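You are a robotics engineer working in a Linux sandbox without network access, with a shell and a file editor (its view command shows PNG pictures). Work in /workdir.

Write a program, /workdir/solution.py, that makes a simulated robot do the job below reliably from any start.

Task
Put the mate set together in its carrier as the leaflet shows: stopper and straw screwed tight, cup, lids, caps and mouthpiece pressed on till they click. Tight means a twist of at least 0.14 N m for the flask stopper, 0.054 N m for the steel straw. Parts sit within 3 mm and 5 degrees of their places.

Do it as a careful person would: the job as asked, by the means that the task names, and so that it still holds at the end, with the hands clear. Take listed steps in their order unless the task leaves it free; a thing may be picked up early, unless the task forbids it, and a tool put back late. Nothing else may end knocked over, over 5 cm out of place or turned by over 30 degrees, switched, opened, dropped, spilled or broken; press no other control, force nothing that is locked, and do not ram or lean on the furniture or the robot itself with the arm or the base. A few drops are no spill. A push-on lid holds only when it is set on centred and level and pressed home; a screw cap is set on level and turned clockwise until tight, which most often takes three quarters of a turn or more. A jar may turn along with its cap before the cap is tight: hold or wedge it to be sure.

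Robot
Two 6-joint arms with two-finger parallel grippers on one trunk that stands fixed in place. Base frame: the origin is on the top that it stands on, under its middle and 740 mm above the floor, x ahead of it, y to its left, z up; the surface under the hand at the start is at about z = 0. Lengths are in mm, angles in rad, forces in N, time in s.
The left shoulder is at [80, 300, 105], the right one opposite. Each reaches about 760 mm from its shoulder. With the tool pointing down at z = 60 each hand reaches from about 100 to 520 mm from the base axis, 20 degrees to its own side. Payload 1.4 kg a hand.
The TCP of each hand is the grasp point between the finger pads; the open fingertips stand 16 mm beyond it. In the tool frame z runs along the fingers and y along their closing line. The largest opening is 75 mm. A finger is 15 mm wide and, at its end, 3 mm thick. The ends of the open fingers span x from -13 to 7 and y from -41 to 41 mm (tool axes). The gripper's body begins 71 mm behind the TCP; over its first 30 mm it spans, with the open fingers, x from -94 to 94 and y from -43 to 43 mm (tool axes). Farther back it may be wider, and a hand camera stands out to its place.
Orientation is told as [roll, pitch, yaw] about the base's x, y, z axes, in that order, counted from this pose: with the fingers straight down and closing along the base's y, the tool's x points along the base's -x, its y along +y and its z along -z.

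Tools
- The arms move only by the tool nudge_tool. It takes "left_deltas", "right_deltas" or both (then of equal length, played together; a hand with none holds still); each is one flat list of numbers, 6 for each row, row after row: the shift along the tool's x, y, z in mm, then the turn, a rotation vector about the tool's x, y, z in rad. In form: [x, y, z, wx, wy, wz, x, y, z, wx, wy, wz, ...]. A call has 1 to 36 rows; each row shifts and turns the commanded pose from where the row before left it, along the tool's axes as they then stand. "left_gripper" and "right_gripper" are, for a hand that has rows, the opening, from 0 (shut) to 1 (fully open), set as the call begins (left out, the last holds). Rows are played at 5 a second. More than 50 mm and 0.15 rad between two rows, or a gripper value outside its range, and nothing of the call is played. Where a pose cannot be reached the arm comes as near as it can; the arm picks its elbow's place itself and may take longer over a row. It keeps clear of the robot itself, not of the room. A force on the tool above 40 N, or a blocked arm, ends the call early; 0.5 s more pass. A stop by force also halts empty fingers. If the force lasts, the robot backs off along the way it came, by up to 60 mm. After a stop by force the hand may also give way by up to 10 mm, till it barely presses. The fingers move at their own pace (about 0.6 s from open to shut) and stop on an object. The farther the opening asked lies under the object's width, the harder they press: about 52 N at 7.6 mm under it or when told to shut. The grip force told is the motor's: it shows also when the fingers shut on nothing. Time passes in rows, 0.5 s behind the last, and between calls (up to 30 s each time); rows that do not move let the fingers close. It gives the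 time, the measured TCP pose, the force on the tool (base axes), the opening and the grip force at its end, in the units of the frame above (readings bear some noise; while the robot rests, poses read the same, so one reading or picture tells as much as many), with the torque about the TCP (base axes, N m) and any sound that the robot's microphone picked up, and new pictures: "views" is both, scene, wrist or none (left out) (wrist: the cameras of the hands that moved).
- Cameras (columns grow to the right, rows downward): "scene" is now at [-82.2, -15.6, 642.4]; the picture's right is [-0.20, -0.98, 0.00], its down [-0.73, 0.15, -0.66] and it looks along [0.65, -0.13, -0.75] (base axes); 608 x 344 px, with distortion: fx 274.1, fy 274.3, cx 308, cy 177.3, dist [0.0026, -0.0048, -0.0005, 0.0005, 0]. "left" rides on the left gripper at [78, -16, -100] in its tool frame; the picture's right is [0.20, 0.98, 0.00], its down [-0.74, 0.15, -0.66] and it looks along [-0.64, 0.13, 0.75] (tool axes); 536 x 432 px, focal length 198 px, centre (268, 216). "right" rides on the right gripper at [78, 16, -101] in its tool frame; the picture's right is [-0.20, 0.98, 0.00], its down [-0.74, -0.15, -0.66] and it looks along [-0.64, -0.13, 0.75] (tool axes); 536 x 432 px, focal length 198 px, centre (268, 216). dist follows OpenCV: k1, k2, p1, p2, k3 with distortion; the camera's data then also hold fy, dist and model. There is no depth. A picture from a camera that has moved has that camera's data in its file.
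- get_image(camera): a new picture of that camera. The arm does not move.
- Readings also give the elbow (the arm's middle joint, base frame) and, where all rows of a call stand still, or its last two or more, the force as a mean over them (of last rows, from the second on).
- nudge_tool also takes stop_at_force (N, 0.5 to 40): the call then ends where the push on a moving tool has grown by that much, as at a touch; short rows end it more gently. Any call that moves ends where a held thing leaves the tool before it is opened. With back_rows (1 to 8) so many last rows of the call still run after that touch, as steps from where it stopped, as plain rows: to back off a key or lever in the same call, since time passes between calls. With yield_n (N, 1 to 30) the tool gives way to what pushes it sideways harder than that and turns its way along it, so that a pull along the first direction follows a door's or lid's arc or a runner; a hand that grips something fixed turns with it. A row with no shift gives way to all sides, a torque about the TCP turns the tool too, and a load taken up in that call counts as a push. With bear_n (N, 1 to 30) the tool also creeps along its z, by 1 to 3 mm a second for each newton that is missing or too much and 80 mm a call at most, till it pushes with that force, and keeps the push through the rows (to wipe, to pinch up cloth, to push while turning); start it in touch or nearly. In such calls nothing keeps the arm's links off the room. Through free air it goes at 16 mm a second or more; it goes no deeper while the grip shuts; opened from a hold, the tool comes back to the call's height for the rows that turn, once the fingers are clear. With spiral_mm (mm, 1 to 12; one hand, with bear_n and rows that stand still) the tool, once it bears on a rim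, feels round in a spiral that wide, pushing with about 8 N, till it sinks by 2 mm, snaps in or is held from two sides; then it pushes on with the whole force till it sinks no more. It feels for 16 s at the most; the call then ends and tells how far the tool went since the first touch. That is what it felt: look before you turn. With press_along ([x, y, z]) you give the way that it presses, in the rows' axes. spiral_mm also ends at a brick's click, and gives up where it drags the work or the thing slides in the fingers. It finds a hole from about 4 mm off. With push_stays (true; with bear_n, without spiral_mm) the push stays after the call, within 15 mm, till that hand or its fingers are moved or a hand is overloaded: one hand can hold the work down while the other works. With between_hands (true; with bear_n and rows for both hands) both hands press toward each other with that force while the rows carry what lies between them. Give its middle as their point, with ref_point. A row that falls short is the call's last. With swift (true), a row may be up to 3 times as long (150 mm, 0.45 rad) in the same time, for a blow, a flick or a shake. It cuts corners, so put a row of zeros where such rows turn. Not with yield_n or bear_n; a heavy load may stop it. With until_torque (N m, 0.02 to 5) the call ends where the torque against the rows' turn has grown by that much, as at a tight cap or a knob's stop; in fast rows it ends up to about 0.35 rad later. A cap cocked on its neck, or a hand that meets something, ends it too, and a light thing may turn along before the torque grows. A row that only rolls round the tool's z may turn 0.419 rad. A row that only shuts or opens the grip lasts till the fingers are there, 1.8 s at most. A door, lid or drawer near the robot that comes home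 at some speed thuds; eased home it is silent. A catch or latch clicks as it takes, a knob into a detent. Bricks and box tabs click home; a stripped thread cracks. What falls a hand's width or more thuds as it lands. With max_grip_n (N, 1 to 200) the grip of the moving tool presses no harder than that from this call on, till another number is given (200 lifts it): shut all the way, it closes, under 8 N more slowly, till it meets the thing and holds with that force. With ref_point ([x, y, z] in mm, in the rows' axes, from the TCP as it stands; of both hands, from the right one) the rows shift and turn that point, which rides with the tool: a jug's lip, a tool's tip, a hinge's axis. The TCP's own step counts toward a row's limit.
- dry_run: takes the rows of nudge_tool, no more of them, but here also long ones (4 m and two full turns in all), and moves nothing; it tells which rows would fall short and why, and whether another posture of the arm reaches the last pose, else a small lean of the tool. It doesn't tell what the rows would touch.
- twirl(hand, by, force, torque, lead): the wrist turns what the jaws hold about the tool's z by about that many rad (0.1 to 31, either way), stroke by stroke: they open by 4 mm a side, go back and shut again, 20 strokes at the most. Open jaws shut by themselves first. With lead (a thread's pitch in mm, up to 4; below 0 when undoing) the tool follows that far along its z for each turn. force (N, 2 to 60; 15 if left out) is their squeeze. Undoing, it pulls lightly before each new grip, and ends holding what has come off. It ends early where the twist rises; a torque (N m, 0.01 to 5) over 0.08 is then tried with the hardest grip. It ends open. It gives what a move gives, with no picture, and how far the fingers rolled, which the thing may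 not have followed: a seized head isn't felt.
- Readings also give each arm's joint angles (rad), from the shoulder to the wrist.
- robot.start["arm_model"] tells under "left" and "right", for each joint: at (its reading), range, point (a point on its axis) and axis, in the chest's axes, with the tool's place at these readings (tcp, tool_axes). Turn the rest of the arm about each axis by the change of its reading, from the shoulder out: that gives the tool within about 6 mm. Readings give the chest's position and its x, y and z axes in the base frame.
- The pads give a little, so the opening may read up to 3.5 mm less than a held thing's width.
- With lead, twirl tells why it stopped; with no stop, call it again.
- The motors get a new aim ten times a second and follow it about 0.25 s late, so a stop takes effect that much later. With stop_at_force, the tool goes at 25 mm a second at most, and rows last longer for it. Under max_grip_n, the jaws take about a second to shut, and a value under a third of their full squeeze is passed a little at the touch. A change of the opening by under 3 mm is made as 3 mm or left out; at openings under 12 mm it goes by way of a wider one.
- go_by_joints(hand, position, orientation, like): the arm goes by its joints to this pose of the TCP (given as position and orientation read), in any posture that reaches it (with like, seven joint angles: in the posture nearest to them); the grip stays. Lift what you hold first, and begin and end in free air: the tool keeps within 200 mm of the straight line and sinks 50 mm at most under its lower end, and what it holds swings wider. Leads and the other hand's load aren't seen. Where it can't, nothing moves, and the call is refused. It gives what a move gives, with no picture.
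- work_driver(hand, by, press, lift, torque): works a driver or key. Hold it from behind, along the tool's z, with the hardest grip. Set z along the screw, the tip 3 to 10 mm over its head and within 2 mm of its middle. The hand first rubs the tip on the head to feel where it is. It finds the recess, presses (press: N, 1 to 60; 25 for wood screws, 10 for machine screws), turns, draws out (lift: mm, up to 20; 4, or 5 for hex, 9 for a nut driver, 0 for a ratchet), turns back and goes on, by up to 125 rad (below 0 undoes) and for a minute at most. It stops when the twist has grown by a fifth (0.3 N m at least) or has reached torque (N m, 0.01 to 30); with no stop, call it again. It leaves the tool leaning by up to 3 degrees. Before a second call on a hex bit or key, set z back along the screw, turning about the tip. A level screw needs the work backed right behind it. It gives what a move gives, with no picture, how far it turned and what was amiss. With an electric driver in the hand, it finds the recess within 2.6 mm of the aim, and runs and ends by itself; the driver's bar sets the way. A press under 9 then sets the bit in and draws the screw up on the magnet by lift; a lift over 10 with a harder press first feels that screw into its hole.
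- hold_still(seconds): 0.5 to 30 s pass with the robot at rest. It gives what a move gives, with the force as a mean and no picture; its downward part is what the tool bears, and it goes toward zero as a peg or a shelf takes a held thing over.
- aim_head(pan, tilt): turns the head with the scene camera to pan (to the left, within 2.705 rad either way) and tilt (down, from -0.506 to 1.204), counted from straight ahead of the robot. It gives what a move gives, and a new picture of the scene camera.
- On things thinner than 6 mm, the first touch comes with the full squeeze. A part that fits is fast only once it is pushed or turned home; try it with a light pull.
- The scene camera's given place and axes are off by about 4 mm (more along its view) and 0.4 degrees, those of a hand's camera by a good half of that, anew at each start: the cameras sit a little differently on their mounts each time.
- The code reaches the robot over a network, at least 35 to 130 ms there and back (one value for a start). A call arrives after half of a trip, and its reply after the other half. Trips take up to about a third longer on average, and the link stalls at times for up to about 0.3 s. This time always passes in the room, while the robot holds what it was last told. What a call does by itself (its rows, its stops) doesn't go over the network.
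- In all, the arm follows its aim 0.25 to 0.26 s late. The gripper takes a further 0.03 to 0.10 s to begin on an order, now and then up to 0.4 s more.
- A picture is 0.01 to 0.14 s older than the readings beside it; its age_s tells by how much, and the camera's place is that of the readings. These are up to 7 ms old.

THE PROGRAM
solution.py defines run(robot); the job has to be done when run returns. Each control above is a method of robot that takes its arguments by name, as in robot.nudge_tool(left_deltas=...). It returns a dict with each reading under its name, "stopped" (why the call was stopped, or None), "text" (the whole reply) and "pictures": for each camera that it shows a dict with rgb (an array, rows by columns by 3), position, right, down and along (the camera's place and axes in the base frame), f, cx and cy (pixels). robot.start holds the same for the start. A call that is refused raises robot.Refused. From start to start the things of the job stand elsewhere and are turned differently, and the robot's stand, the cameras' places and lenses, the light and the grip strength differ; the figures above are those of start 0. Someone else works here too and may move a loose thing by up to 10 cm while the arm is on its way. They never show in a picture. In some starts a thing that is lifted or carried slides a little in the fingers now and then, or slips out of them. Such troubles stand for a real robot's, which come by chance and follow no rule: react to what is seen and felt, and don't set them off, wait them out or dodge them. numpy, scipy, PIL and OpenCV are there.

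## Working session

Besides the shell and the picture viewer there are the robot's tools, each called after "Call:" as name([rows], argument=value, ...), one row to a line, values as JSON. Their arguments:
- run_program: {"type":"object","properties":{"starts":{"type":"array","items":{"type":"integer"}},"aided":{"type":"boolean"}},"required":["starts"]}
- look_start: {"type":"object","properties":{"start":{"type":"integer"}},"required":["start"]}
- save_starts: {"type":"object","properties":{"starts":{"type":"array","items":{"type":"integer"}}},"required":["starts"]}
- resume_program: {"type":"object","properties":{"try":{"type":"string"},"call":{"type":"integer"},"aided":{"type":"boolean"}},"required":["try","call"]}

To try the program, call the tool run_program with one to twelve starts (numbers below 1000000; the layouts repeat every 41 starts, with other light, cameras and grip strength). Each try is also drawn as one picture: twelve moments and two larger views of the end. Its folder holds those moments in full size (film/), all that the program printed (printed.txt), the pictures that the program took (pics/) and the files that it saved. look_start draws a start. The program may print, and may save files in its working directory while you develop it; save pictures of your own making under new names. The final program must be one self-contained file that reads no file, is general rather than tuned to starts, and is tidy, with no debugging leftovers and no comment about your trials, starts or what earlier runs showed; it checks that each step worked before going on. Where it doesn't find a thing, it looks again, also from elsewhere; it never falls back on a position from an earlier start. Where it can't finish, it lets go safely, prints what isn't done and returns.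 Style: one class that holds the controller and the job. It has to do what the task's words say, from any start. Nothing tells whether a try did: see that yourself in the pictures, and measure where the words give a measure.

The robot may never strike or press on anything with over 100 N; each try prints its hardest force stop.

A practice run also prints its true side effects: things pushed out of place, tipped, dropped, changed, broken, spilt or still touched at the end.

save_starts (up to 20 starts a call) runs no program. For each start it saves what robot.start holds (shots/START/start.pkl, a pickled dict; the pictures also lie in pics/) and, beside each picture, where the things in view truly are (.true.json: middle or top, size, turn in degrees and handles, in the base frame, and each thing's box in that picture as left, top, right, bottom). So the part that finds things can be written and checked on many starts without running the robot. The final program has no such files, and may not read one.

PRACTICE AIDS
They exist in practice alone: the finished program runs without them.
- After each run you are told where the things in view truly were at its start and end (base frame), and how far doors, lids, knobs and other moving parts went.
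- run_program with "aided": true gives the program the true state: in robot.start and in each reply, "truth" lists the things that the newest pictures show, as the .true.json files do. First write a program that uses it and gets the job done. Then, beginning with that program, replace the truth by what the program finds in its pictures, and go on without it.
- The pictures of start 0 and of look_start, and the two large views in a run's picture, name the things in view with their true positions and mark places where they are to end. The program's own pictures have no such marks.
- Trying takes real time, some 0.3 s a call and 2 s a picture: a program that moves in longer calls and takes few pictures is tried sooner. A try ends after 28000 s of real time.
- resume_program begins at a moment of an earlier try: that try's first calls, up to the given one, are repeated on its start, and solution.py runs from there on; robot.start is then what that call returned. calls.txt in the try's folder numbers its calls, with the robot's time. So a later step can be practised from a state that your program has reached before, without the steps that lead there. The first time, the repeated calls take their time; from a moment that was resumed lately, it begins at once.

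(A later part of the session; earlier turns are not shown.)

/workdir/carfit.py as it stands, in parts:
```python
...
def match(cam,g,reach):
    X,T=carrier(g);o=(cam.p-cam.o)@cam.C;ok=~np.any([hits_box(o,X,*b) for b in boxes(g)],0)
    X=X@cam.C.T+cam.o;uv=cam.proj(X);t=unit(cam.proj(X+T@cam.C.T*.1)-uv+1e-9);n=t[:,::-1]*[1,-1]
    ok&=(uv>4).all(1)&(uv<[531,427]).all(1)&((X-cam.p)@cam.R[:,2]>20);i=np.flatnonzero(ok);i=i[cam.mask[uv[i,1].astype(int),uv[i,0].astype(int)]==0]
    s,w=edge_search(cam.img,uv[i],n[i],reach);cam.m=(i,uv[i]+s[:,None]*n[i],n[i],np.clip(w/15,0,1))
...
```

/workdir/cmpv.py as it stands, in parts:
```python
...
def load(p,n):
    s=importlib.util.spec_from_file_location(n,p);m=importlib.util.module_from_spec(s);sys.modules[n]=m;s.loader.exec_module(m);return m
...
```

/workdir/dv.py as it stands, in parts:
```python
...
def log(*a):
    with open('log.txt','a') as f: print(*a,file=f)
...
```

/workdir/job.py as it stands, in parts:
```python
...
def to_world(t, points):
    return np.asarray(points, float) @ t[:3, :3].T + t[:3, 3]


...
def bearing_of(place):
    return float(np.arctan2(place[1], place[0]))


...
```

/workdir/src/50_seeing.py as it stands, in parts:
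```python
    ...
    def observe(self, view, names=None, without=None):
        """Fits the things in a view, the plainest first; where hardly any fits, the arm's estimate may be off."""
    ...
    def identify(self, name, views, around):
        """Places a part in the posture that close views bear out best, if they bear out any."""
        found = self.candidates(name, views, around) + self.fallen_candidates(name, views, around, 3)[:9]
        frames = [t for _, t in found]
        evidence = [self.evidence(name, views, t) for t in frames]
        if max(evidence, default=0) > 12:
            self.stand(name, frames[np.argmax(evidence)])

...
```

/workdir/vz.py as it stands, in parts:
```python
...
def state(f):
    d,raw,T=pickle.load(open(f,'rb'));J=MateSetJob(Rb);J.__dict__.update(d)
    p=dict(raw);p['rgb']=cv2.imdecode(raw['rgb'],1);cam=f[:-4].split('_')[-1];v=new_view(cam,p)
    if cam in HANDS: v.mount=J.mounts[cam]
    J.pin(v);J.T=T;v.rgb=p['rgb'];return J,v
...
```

View /workdir/runs/044_start312/film.png

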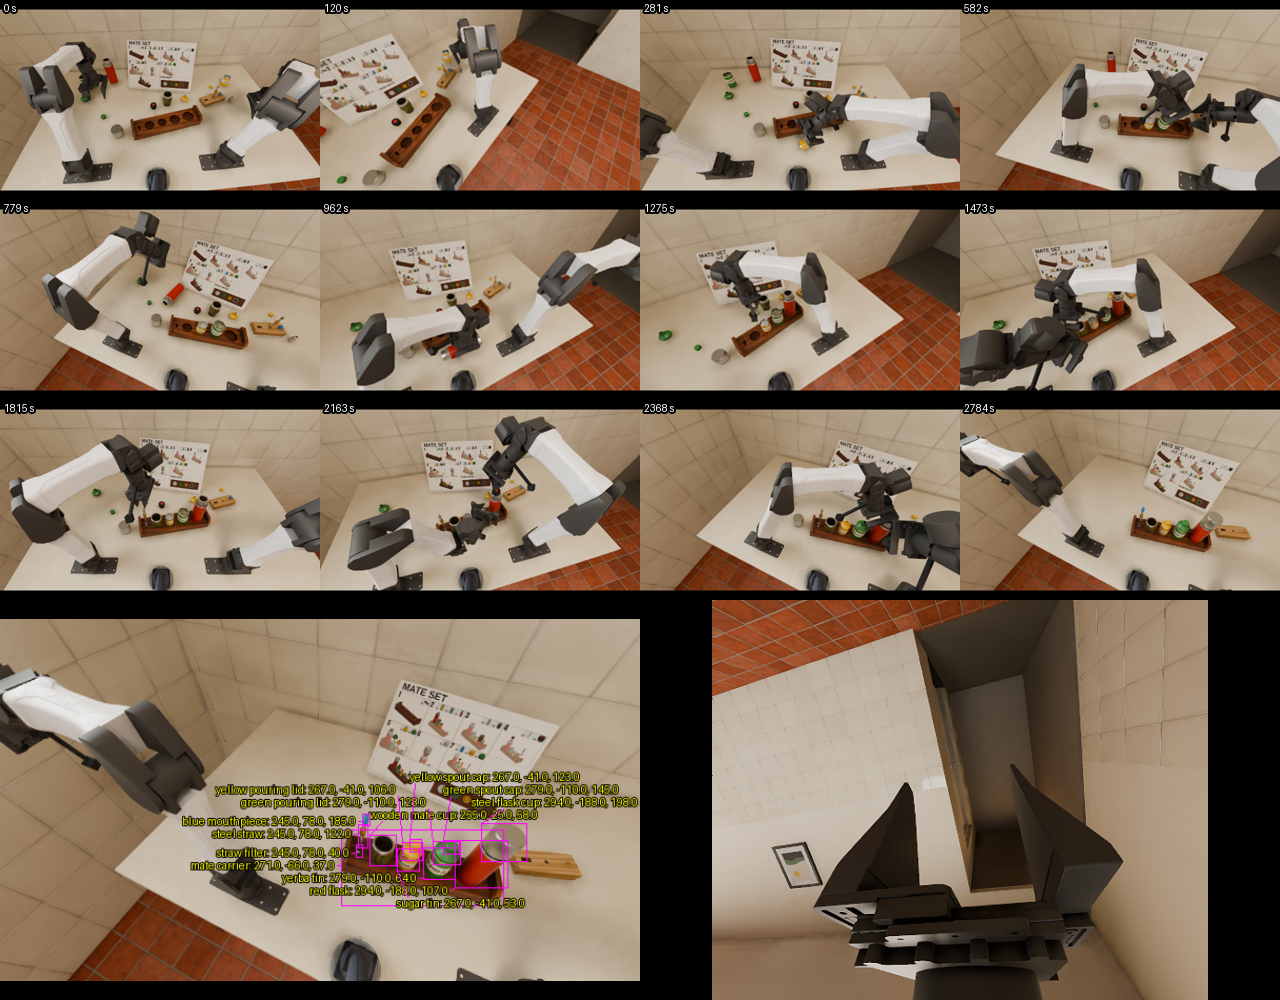

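```bash
cd /workdir; awk '/ASSEMBLE flask/{f=1} /flask DONE/{f=0} f' runs/044_start312/log.txt | grep -v -E "settle|^CK" | cut -c1-210 | head -48
```

```text
225 ASSEMBLE flask
    226 plan left merit 13.2 [638.65 271.82 134.61  -0.05   0.8 ] [ 291.58 -180.77  148.79   -1.12    0.8 ] carrier 0.3s
    241 picked F[ 1.  0. -1.] T[-0.01 -0.01  0.01] op 57.4 g 53 flask yaw -60 z 39 tilt 0 xy [642.0, 270.0] pinch [  0.1  -0.1 128.6]
    242 !! stopped in row 34 (left hand): the held thing left the tool; the commanded pose is now the measured one
243 SETBACK flask : the left hand was stopped on its way | flask:125 | missed set()
    244 relocated flask by 0 flask yaw -26 z -4 tilt 90 xy [199.0, 355.0] [286.22 447.01]
246 ASSEMBLE flask
250 SEARCH flask flask yaw -26 z -4 tilt 90 xy [199.0, 355.0]
    253 relocated flask by 192 flask yaw -26 z -4 tilt 90 xy [199.0, 355.0] [168.97 294.8 ]
    253 identify flask 1 views [(22, 90, 64), (-7, 90, 160), (-9, 90, 64)]  flask yaw -26 z -4 tilt 90 xy [199.0, 355.0]
    253 found flask flask:25
    253 plan left merit 9.5 [224.32 410.32  39.75   1.12  -0.1 ] [406.84 130.37 128.87  -1.27   1.4 ] None 0.6s
    269 picked F[-1.  0. -4.] T[ 0.1  -0.11 -0.01] op 57.0 g 54 flask yaw -26 z 29 tilt 91 xy [203.0, 359.0] pinch [  0.3  -0.1 128.1]
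    274 SLIP? flask 0 moved [  7.2  -5.9 -20. ] turn 9.2 err [-1.1  3.5 19.1] lean 11.6 true 168
    279 SLIP? flask 0 moved [-1.   0.8 -0.1] turn 0.4 err [-0.3  0.4 21. ] lean 2.9 true 177
    284 SLIP? flask 0 moved [-2.   0.4  0.5] turn 0.7 err [ 0.1  0.4 21. ] lean 3.0 true 177
    289 SLIP? flask 0 moved [-1.6  0.3 -0.1] turn 0.6 err [ 0.   1.4 21.4] lean 3.5 true 177
    294 SLIP? flask 0 moved [-1.7 -0.4  0.3] turn 0.6 err [ 0.5  1.  20.6] lean 2.8 true 178
    298 !! stopped in row 7 (left hand): the force on the tool passed its limit at 40 N (the readings are from after the stop); the commanded pose is now the measured one
299 SETBACK flask : the left hand was stopped short of its place |  | missed set()
    301 !! stopped in row 24 (left hand): the held thing left the tool; the commanded pose is now the measured one
302 FAILED set_down the left hand was stopped on its way
    303 relocated flask by 0 flask yaw -105 z -1 tilt 90 xy [454.0, 166.0] [323.83 244.44]
305 ASSEMBLE flask
309 SEARCH flask flask yaw -105 z -1 tilt 90 xy [454.0, 166.0]
    315 relocated flask by 86 flask yaw -105 z -1 tilt 90 xy [454.0, 166.0] [386.87 186.45]
    315 identify flask 3 views [(77, 90, -15), (-34, 90, 164), (-65, 90, -4)]  flask yaw -105 z -1 tilt 90 xy [454.0, 166.0]
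    315 found flask flask:22
    315 plan left merit 10.6 [503.28 154.21  37.88  -0.27   0.6 ] [300.02 359.    37.88   0.39   0.6 ] None 1.2s
    328 picked F[-0.  1. -4.] T[-0.03 -0.14  0.01] op 57.0 g 53 flask yaw -105 z 29 tilt 89 xy [454.0, 166.0] pinch [  0.7   0.1 127.3]
    332 flask lined up 1 cams off [511.3  13.5  21.5] lean 89.7 true [-39. 528.] dz -9.0 tilt 90
    336 flask lowered F[-1. -0. -0.] T[ 0.05 -0.18  0.  ] op 57.0 g 53 off [511.6  10.7  12.6] lean 89.1 true [-36. 528.] dz -14.0 tilt 90
    336 flask delivered off [511.6  10.7  12.6] lean 89.1 true [-36. 528.] dz -14.0 tilt 90
344 SEARCH flask flask yaw -67 z -3 tilt 90 xy [259.0, 337.0]
    354 relocated flask by 163 flask yaw -67 z -3 tilt 90 xy [259.0, 337.0] [343.34 375.81]
    354 identify flask 3 views [(134, 90, -157), (55, 90, 23), (17, 90, -156)]  flask yaw -67 z -3 tilt 90 xy [259.0, 337.0]
    354 found flask 
    354 plan left merit 9.7 [228.5  326.91  39.58   0.4   -0.2 ] [140.    -9.1   39.75   4.71  -0.1 ] None 1.6s
    371 picked F[ 1. -0. -3.] T[-0.03  0.04  0.  ] op 57.0 g 53 flask yaw -67 z 28 tilt 89 xy [256.0, 336.0] pinch [  0.4  -0.  126.7]
    379 flask lined up 1 cams off [ 78.1 143.2  26.8] lean 92.9 true [-153.  144.] dz -15.0 tilt 93
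    382 flask lowered F[ 0. -0.  1.] T[ 0.12  0.01 -0.02] op 57.0 g 52 off [ 77.3 143.9  22.6] lean 93.1 true [-153.  143.] dz -19.0 tilt 93
    382 flask delivered off [ 77.3 143.9  22.6] lean 93.1 true [-153.  143.] dz -19.0 tilt 93
391 SEARCH flask flask yaw 180 z -6 tilt 90 xy [137.0, -44.0]
    398 relocated flask by 0 flask yaw 180 z -6 tilt 90 xy [137.0, -44.0] [ 138.07 -135.2 ]
    398 identify flask 3 views [(149, 90, 90), (148, 90, 90), (55, 90, -90)]  flask yaw 180 z -6 tilt 90 xy [137.0, -44.0]
    398 found flask 
    398 plan right merit 10.4 [138.3   -7.1   39.75   1.57  -0.1 ] [462.7  141.99 128.87   0.83   1.4 ] None 0.8s
    414 picked F[-0. -0. -3.] T[ 0.16 -0.04 -0.01] op 57.0 g 53 flask yaw 180 z 28 tilt 90 xy [138.0, -41.0] pinch [  0.4   0.1 127.4]
```

```bash
cd /workdir; python - <<'EOF'
import pickle,glob
for run,n in (('044_start311','flask'),):
    last=None
    for f in sorted(glob.glob('runs/%s/s[0-9]*.pkl'%run))[:60]:
        T=pickle.load(open(f,'rb'))[2]
        s='%s t%s'%(T[n]['centre'],T[n]['tilt']) if n in T else 'none'
        if s!=last: print(' ',f.split('/')[-1],s)
        last=s
EOF
ls runs/044_start311/film | head -3; python - <<'EOF'
import json
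for c in ('scene','left','right'):
    for t in json.load(open('/workdir/shots/24/pics/000_%s.true.json'%c))['things']:
        if 'flask' in t['name'] and 'red' in t['name'] or 'leaf' in t['name']: print(c,t['name'],t['centre'],t.get('tilt'))
EOF
```

```text
  s0000_left.pkl [610.0, 137.0, 31.0] t92
00_0s.png
01_199s.png
02_346s.png
scene red flask [610.0, 137.0, 31.0] 92
left red flask [610.0, 137.0, 31.0] 92
right red flask [610.0, 137.0, 31.0] 92
```

View /workdir/runs/044_start311/film.png

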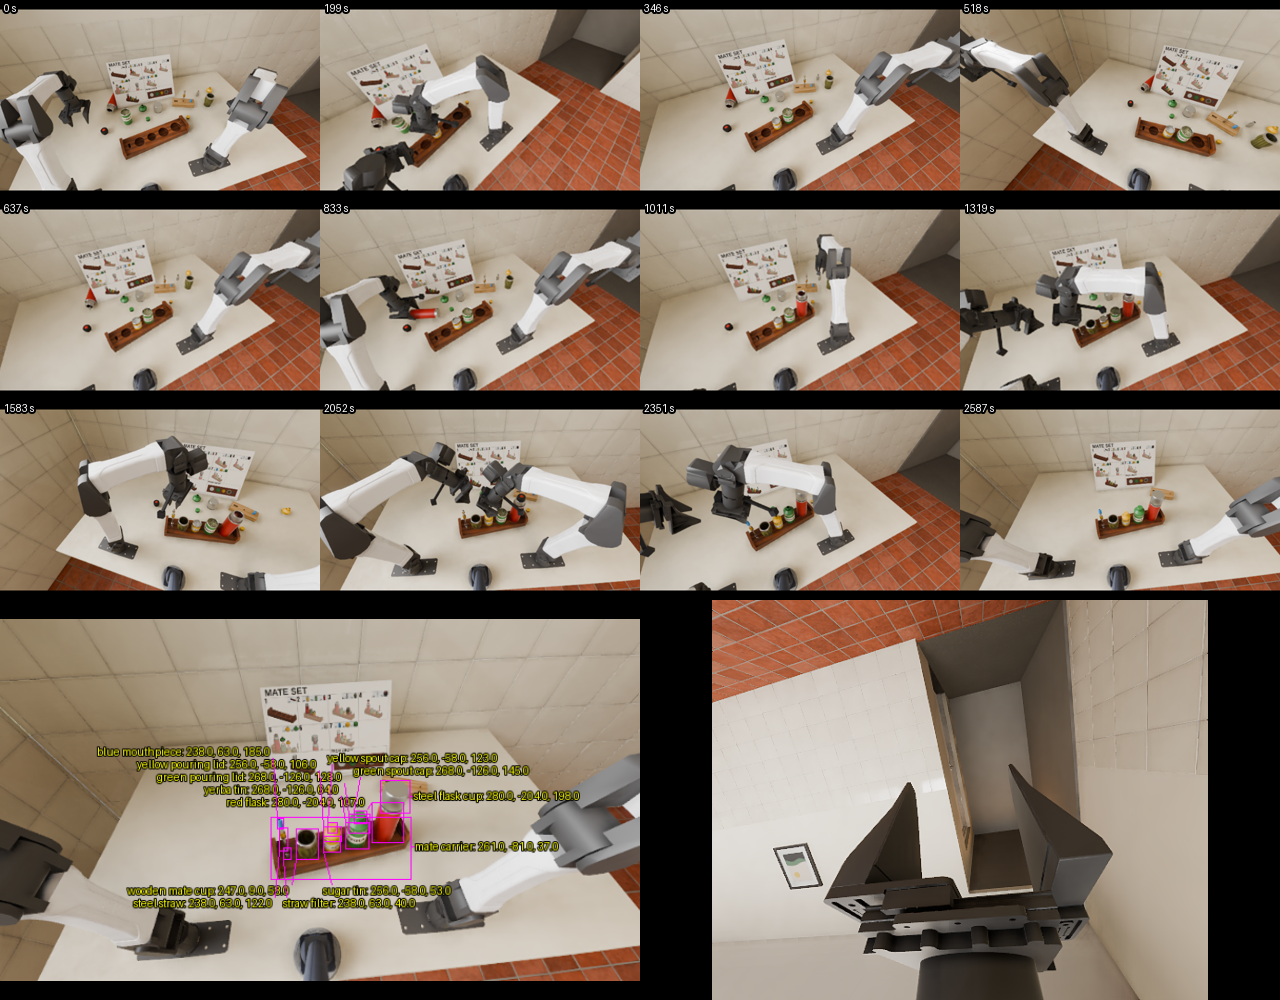

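```bash
cd /workdir; cat > idt.py <<'EOF'
"""idt.py: replays every identify of the logged runs offline"""
from vz import *
import re
def cases(pattern):
    for d in sorted(glob.glob('/workdir/runs/%s*'%pattern)):
        if not os.path.exists(d+'/log.txt'): continue
        for l in open(d+'/log.txt'):
            m=re.match(r' *(\d+) identify (.*) (\d) views',l)
            if m and int(m[3]): yield d,int(m[1]),m[2],int(m[3])
def scene(d,n,k):
    fs=[f for f in sorted(glob.glob(d+'/s[0-9]*.pkl')) if int(f.split('/')[-1][1:5])<=n and 'scene' not in f][-k:];V=[]
    for f in fs:
        J,v=state(f);J.observe(v);V.append(v)
    return J,V
if __name__=='__main__':
    for d,n,name,k in cases(sys.argv[1]):
        if len(sys.argv)>2 and name not in sys.argv[2:]: continue
        J,V=scene(d,n,k);T=J.T[name];t0=time.process_time();ev=[]
        E=J.evidence
        def evidence(nm,vs,t): e=E(nm,vs,t);ev.append((round(e),round(np.arccos(t[2,2].clip(-1,1))/DEG),round(bearing_of(t[:3,2])/DEG),round(np.linalg.norm(to_world(t,[0,0,SHAPES[name].height/2])[:2]-T['centre'][:2]))));return e
        J.evidence=evidence;J.identify(name,V,np.r_[np.array(T['centre'][:2])+J.rng.normal(size=2)*15,60])
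        print(d[-8:],n,name,k,'t%s'%T['tilt'],sorted(ev,reverse=True)[:3],'%.0fs'%(time.process_time()-t0))
EOF
python idt.py 04; python idt.py 038; sed -n '/def fallen_candidates/,/return sorted/p' src/50_seeing.py
```

```text
start311 162 flask 3 t92 [(59, 90, -20, 21), (3, 90, 161, 15), (-46, 90, -107, 59)] 2s
start311 175 flask 3 t92 [(38, 90, -20, 21), (-30, 90, -4, 22), (-44, 90, -102, 66)] 2s
start311 187 flask 3 t92 [(58, 90, -20, 21), (-14, 90, -102, 60), (-37, 90, 161, 20)] 2s
start311 199 flask 3 t92 [(62, 90, -20, 23), (-24, 90, -97, 55), (-46, 90, 161, 33)] 2s
start311 211 flask 3 t92 [(54, 90, -20, 21), (-3, 90, 160, 17), (-29, 90, -103, 46)] 2s
start311 224 flask 3 t92 [(80, 90, 159, 5), (43, 90, -21, 26), (-24, 90, -106, 50)] 2s
start311 262 flask 3 t90 [(140, 90, 180, 5), (138, 90, -180, 5), (56, 90, 0, 21)] 3s
start311 300 flask 3 t90 [(149, 90, 68, 4), (64, 90, -113, 17), (-58, 90, -112, 63)] 3s
start312 61 sugar tin 3 t90 [(155, 90, -120, 3), (-4, 90, 61, 13), (-24, 90, 60, 40)] 3s
start312 107 sugar tin 3 t90 [(168, 90, -68, 2), (-5, 90, 113, 15), (-37, 90, 113, 38)] 3s
start312 253 flask 1 t90 [(21, 90, 65, 25), (-7, 90, 160, 61), (-8, 90, -112, 9)] 1s
start312 315 flask 3 t90 [(182, 90, 165, 2), (78, 90, -15, 22), (-28, 90, -15, 75)] 3s
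start312 354 flask 3 t90 [(55, 90, 23, 23), (4, 90, -157, 38), (-62, 90, 1, 32)] 2s
start312 398 flask 3 t90 [(152, 90, 90, 2), (149, 90, 90, 2), (55, 90, -90, 21)] 3s
start102 140 flask 3 t0 [(198, 0, 0, 4), (-29, 90, -54, 82), (-68, 90, -102, 65)] 2s
start103 517 yellow lid 3 t0 [(63, 0, 0, 3), (-27, 123, -27, 8), (-32, 123, -109, 2)] 2s
start103 525 yellow lid 3 t0 [] 0s
start103 533 yellow lid 3 t0 [] 0s
start103 536 yellow lid 1 t0 [] 0s
start103 541 yellow lid 2 t0 [] 0s
start103 546 yellow lid 1 t0 [] 0s
start103 552 yellow lid 3 t0 [] 0s
start103 558 yellow lid 3 t0 [] 0s
start103 568 yellow lid 3 t0 [] 0s
start103 574 yellow lid 3 t0 [] 0s
start103 579 yellow lid 2 t0 [] 0s
start103 588 yellow lid 3 t0 [] 0s
start103 594 yellow lid 3 t0 [] 0s
start103 599 yellow lid 2 t0 [] 0s
start103 610 yellow lid 3 t0 [(87, 0, 0, 3), (-4, 123, -82, 4), (-9, 123, -81, 4)] 3s
start103 616 yellow lid 3 t0 [] 0s
start103 622 yellow lid 3 t0 [] 0s
start103 678 yellow lid 3 t0 [(54, 0, 0, 2), (-29, 123, -169, 4), (-34, 123, 52, 6)] 2s
start103 682 yellow lid 1 t0 [] 0s
start103 685 yellow lid 1 t0 [] 0s
start103 693 yellow lid 2 t0 [] 0s
start103 696 yellow lid 1 t0 [] 0s
start103 701 yellow lid 2 t0 [] 0s
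start103 709 yellow lid 3 t0 [] 0s
start103 714 yellow lid 2 t0 [] 0s
start103 720 yellow lid 3 t0 [] 0s
start103 730 yellow lid 3 t0 [] 0s
start103 736 yellow lid 3 t0 [] 0s
start103 749 yellow lid 3 t0 [] 0s
start103 755 yellow lid 3 t0 [] 0s
start103 760 yellow lid 2 t0 [] 0s
start103 768 yellow lid 3 t0 [] 0s
start103 774 yellow lid 3 t0 [] 0s
start103 780 yellow lid 3 t0 [] 0s
start103 795 yellow lid 3 t0 [(63, 0, 0, 2), (-18, 123, -23, 8), (-26, 123, -103, 4)] 3s
start103 798 yellow lid 1 t0 [] 0s
start103 803 yellow lid 2 t0 [] 0s
start103 812 yellow lid 2 t0 [] 0s
start103 818 yellow lid 3 t0 [] 0s
start103 824 yellow lid 3 t0 [] 0s
start103 832 yellow lid 3 t0 [] 0s
start103 838 yellow lid 3 t0 [] 0s
start103 843 yellow lid 2 t0 [] 0s
start103 853 yellow lid 3 t0 [(55, 0, 0, 2), (-19, 123, 2, 6), (-25, 123, 44, 4)] 2s
start103 857 yellow lid 1 t0 [] 0s
start103 860 yellow lid 1 t0 [] 0s
start103 865 yellow lid 1 t0 [] 0s
start103 870 yellow lid 2 t0 [] 0s
start103 879 yellow lid 3 t0 [] 0s
start103 901 yellow lid 3 t0 [(65, 0, 0, 2), (-20, 123, 92, 5), (-25, 123, 20, 7)] 3s
start103 914 yellow lid 3 t0 [(84, 0, 0, 3), (0, 90, -76, 0), (-13, 123, -45, 6)] 2s
start103 930 yellow lid 3 t0 [] 0s
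start103 936 yellow lid 3 t0 [] 0s
start103 947 yellow lid 3 t0 [(40, 0, 0, 2), (-3, 123, 17, 8), (-6, 123, -9, 7)] 2s
start103 954 yellow lid 3 t0 [] 0s
start103 963 yellow lid 2 t0 [] 0s
start103 977 yellow lid 3 t0 [] 0s
start103 995 yellow lid 3 t0 [(62, 0, 0, 2), (-29, 123, -138, 4), (-31, 123, -18, 8)] 2s
start103 1000 yellow lid 1 t0 [] 0s
start103 1006 yellow lid 3 t0 [] 0s
start103 1015 yellow lid 2 t0 [] 0s
start103 1027 yellow lid 3 t0 [(81, 0, 0, 2), (-10, 123, -44, 6), (-16, 123, -103, 7)] 3s
start103 1035 yellow lid 3 t0 [] 0s
start103 1040 yellow lid 2 t0 [] 0s
start103 1050 yellow lid 3 t0 [(57, 0, 0, 3), (-10, 123, -98, 3), (-17, 123, -43, 6)] 2s
start103 1056 yellow lid 3 t0 [(38, 0, 0, 2), (-11, 123, -69, 11), (-12, 123, 125, 8)] 2s
start103 1062 yellow lid 3 t0 [] 0s
start103 1072 yellow lid 3 t0 [] 0s
start103 1075 yellow lid 1 t0 [] 0s
start103 1080 yellow lid 2 t0 [] 0s
start103 1089 yellow lid 3 t0 [] 0s
start103 1096 yellow lid 3 t0 [] 0s
start103 1103 yellow lid 3 t0 [] 0s
start103 1117 yellow lid 3 t0 [(64, 0, 0, 3), (-20, 90, -50, 4), (-24, 123, -48, 5)] 3s
start103 1123 yellow lid 1 t0 [] 0s
start103 1128 yellow lid 1 t0 [] 0s
start103 1133 yellow lid 2 t0 [] 0s
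start103 1139 yellow lid 3 t0 [] 0s
start103 1149 yellow lid 3 t0 [] 0s
start103 1154 yellow lid 2 t0 [] 0s
start103 1160 yellow lid 3 t0 [] 0s
start103 1169 yellow lid 3 t0 [] 0s
start103 1175 yellow lid 3 t0 [] 0s
start103 1180 yellow lid 1 t0 [] 0s
start103 1186 yellow lid 3 t0 [] 0s
start103 1214 yellow lid 3 t0 [(83, 0, 0, 3), (-25, 90, -25, 6), (-30, 123, -77, 6)] 3s
start103 1219 yellow lid 2 t0 [] 0s
start103 1224 yellow lid 2 t0 [] 0s
start103 1232 yellow lid 3 t0 [] 0s
start103 1238 yellow lid 3 t0 [] 0s
start103 1243 yellow lid 2 t0 [] 0s
start103 1252 yellow lid 3 t0 [(87, 0, 0, 2), (-14, 90, -77, 0), (-15, 123, 52, 8)] 2s
start103 1258 yellow lid 3 t0 [] 0s
start103 1264 yellow lid 3 t0 [] 0s
start103 1274 yellow lid 3 t0 [] 0s
start103 1277 yellow lid 1 t0 [] 0s
start103 1280 yellow lid 1 t0 [] 0s
start103 1286 yellow lid 1 t0 [] 0s
start103 1292 yellow lid 3 t0 [] 0s
start103 1298 yellow lid 3 t0 [] 0s
start103 1306 yellow lid 3 t0 [] 0s
start103 1309 yellow lid 1 t0 [] 0s
start103 1315 yellow lid 3 t0 [] 0s
start111 62 sugar tin 3 t0 [(127, 0, 0, 2), (40, 180, -7, 2), (-72, 90, 85, 20)] 4s
    def fallen_candidates(self, name, views, around=None, count=3):
        """Scores and frames of the best postures of a fallen part at the places where the views may show it."""
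        def best_turned(place, yaws, pitch, blur):
            score, t = best_of(self.best_shift(name, views, place @ standing(0, 0, yaw) @ rest, pitch, blur)
                               for yaw in yaws)
            return score, t @ np.linalg.inv(rest)

        form, look, found = SHAPES[name], FALLEN[name], []
        pitch, turn = max(form.radius / 6, 3.0), min(12 / form.height, 0.4)
        for view in views:
            view.free = self.unexplained(view, name)
        probe = look.stuff, (0, 0, form.radius), (form.radius, form.radius), 0
        for vote, spot in self.likely_places(name, probe, views, around, count):
            for lean in look.leans:
                rest = leaning(name, lean)
                for yaws in np.array_split(np.arange(0, 2 * np.pi, turn), 4) if lean < 3 else [[0]]:
                    score, place = best_turned(spot, yaws, pitch, 2.5)
                    for fine in (0.6, 0.3, 0.15):
                        nearby = np.arange(-1, 2) * fine * turn
                        score, place = best_turned(place, nearby, fine * pitch / 2, 0.7 + 1.5 * fine)
                    found.append((score + vote, place @ rest))
        return sorted(found, key=lambda pair: -pair[0])
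```

```bash
cd /workdir && ls && cat idt.py
```

```text
__pycache__
ba.py
ba2.py
ba_out.pkl
ba_prep.py
build.py
carfit.pkl
carfit.py
closeup.py
cmpv.py
dev.py
devjob.py
dv.py
ed.py
errfit.py
errfit2.py
exp_drop.py
exp_full.py
exp_upto.py
fall.py
fingerfit.py
fs.py
hues.py
idt.py
job.py
job_prestyle.py
kin.py
lay.py
lg.sh
mem.txt
mock.py
mont.py
msum.py
o1.txt
o2.txt
o3.txt
ov.py
pics
r2.sh
replay.py
rp.py
runs
rv.sh
shapefit.py
shapes.txt
shapes_fit.txt
shots
solution.py
src
src_ctx10
src_ctx11
src_ctx12
src_ctx14
src_ctx15
src_ctx15b
src_ctx16
src_ctx8
src_ctx9
st1.py
st2.py
st3.py
st4.py
start0
t1.py
t10.py
t11.py
t12.py
t13.py
t14.py
t15.py
t16.py
t17.py
t18.py
t19.py
t2.py
t20.py
t3.py
t4.py
t4h.py
t5.py
t6.py
t7.py
t8.py
t9.py
tab.py
tab2.py
v
vis.py
vs.py
vz.py
wrap.py
"""idt.py: replays every identify of the logged runs offline"""
from vz import *
import re
def cases(pattern):
    for d in sorted(glob.glob('/workdir/runs/%s*'%pattern)):
        if not os.path.exists(d+'/log.txt'): continue
        for l in open(d+'/log.txt'):
            m=re.match(r' *(\d+) identify (.*) (\d) views',l)
            if m and int(m[3]): yield d,int(m[1]),m[2],int(m[3])
def scene(d,n,k):
    fs=[f for f in sorted(glob.glob(d+'/s[0-9]*.pkl')) if int(f.split('/')[-1][1:5])<=n and 'scene' not in f][-k:];V=[]
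    for f in fs:
        J,v=state(f);J.observe(v);V.append(v)
    return J,V
if __name__=='__main__':
    for d,n,name,k in cases(sys.argv[1]):
        if len(sys.argv)>2 and name not in sys.argv[2:]: continue
        J,V=scene(d,n,k);T=J.T[name];t0=time.process_time();ev=[]
        E=J.evidence
        def evidence(nm,vs,t): e=E(nm,vs,t);ev.append((round(e),round(np.arccos(t[2,2].clip(-1,1))/DEG),round(bearing_of(t[:3,2])/DEG),round(np.linalg.norm(to_world(t,[0,0,SHAPES[name].height/2])[:2]-T['centre'][:2]))));return e
        J.evidence=evidence;J.identify(name,V,np.r_[np.array(T['centre'][:2])+J.rng.normal(size=2)*15,60])
        print(d[-8:],n,name,k,'t%s'%T['tilt'],sorted(ev,reverse=True)[:3],'%.0fs'%(time.process_time()-t0))
```

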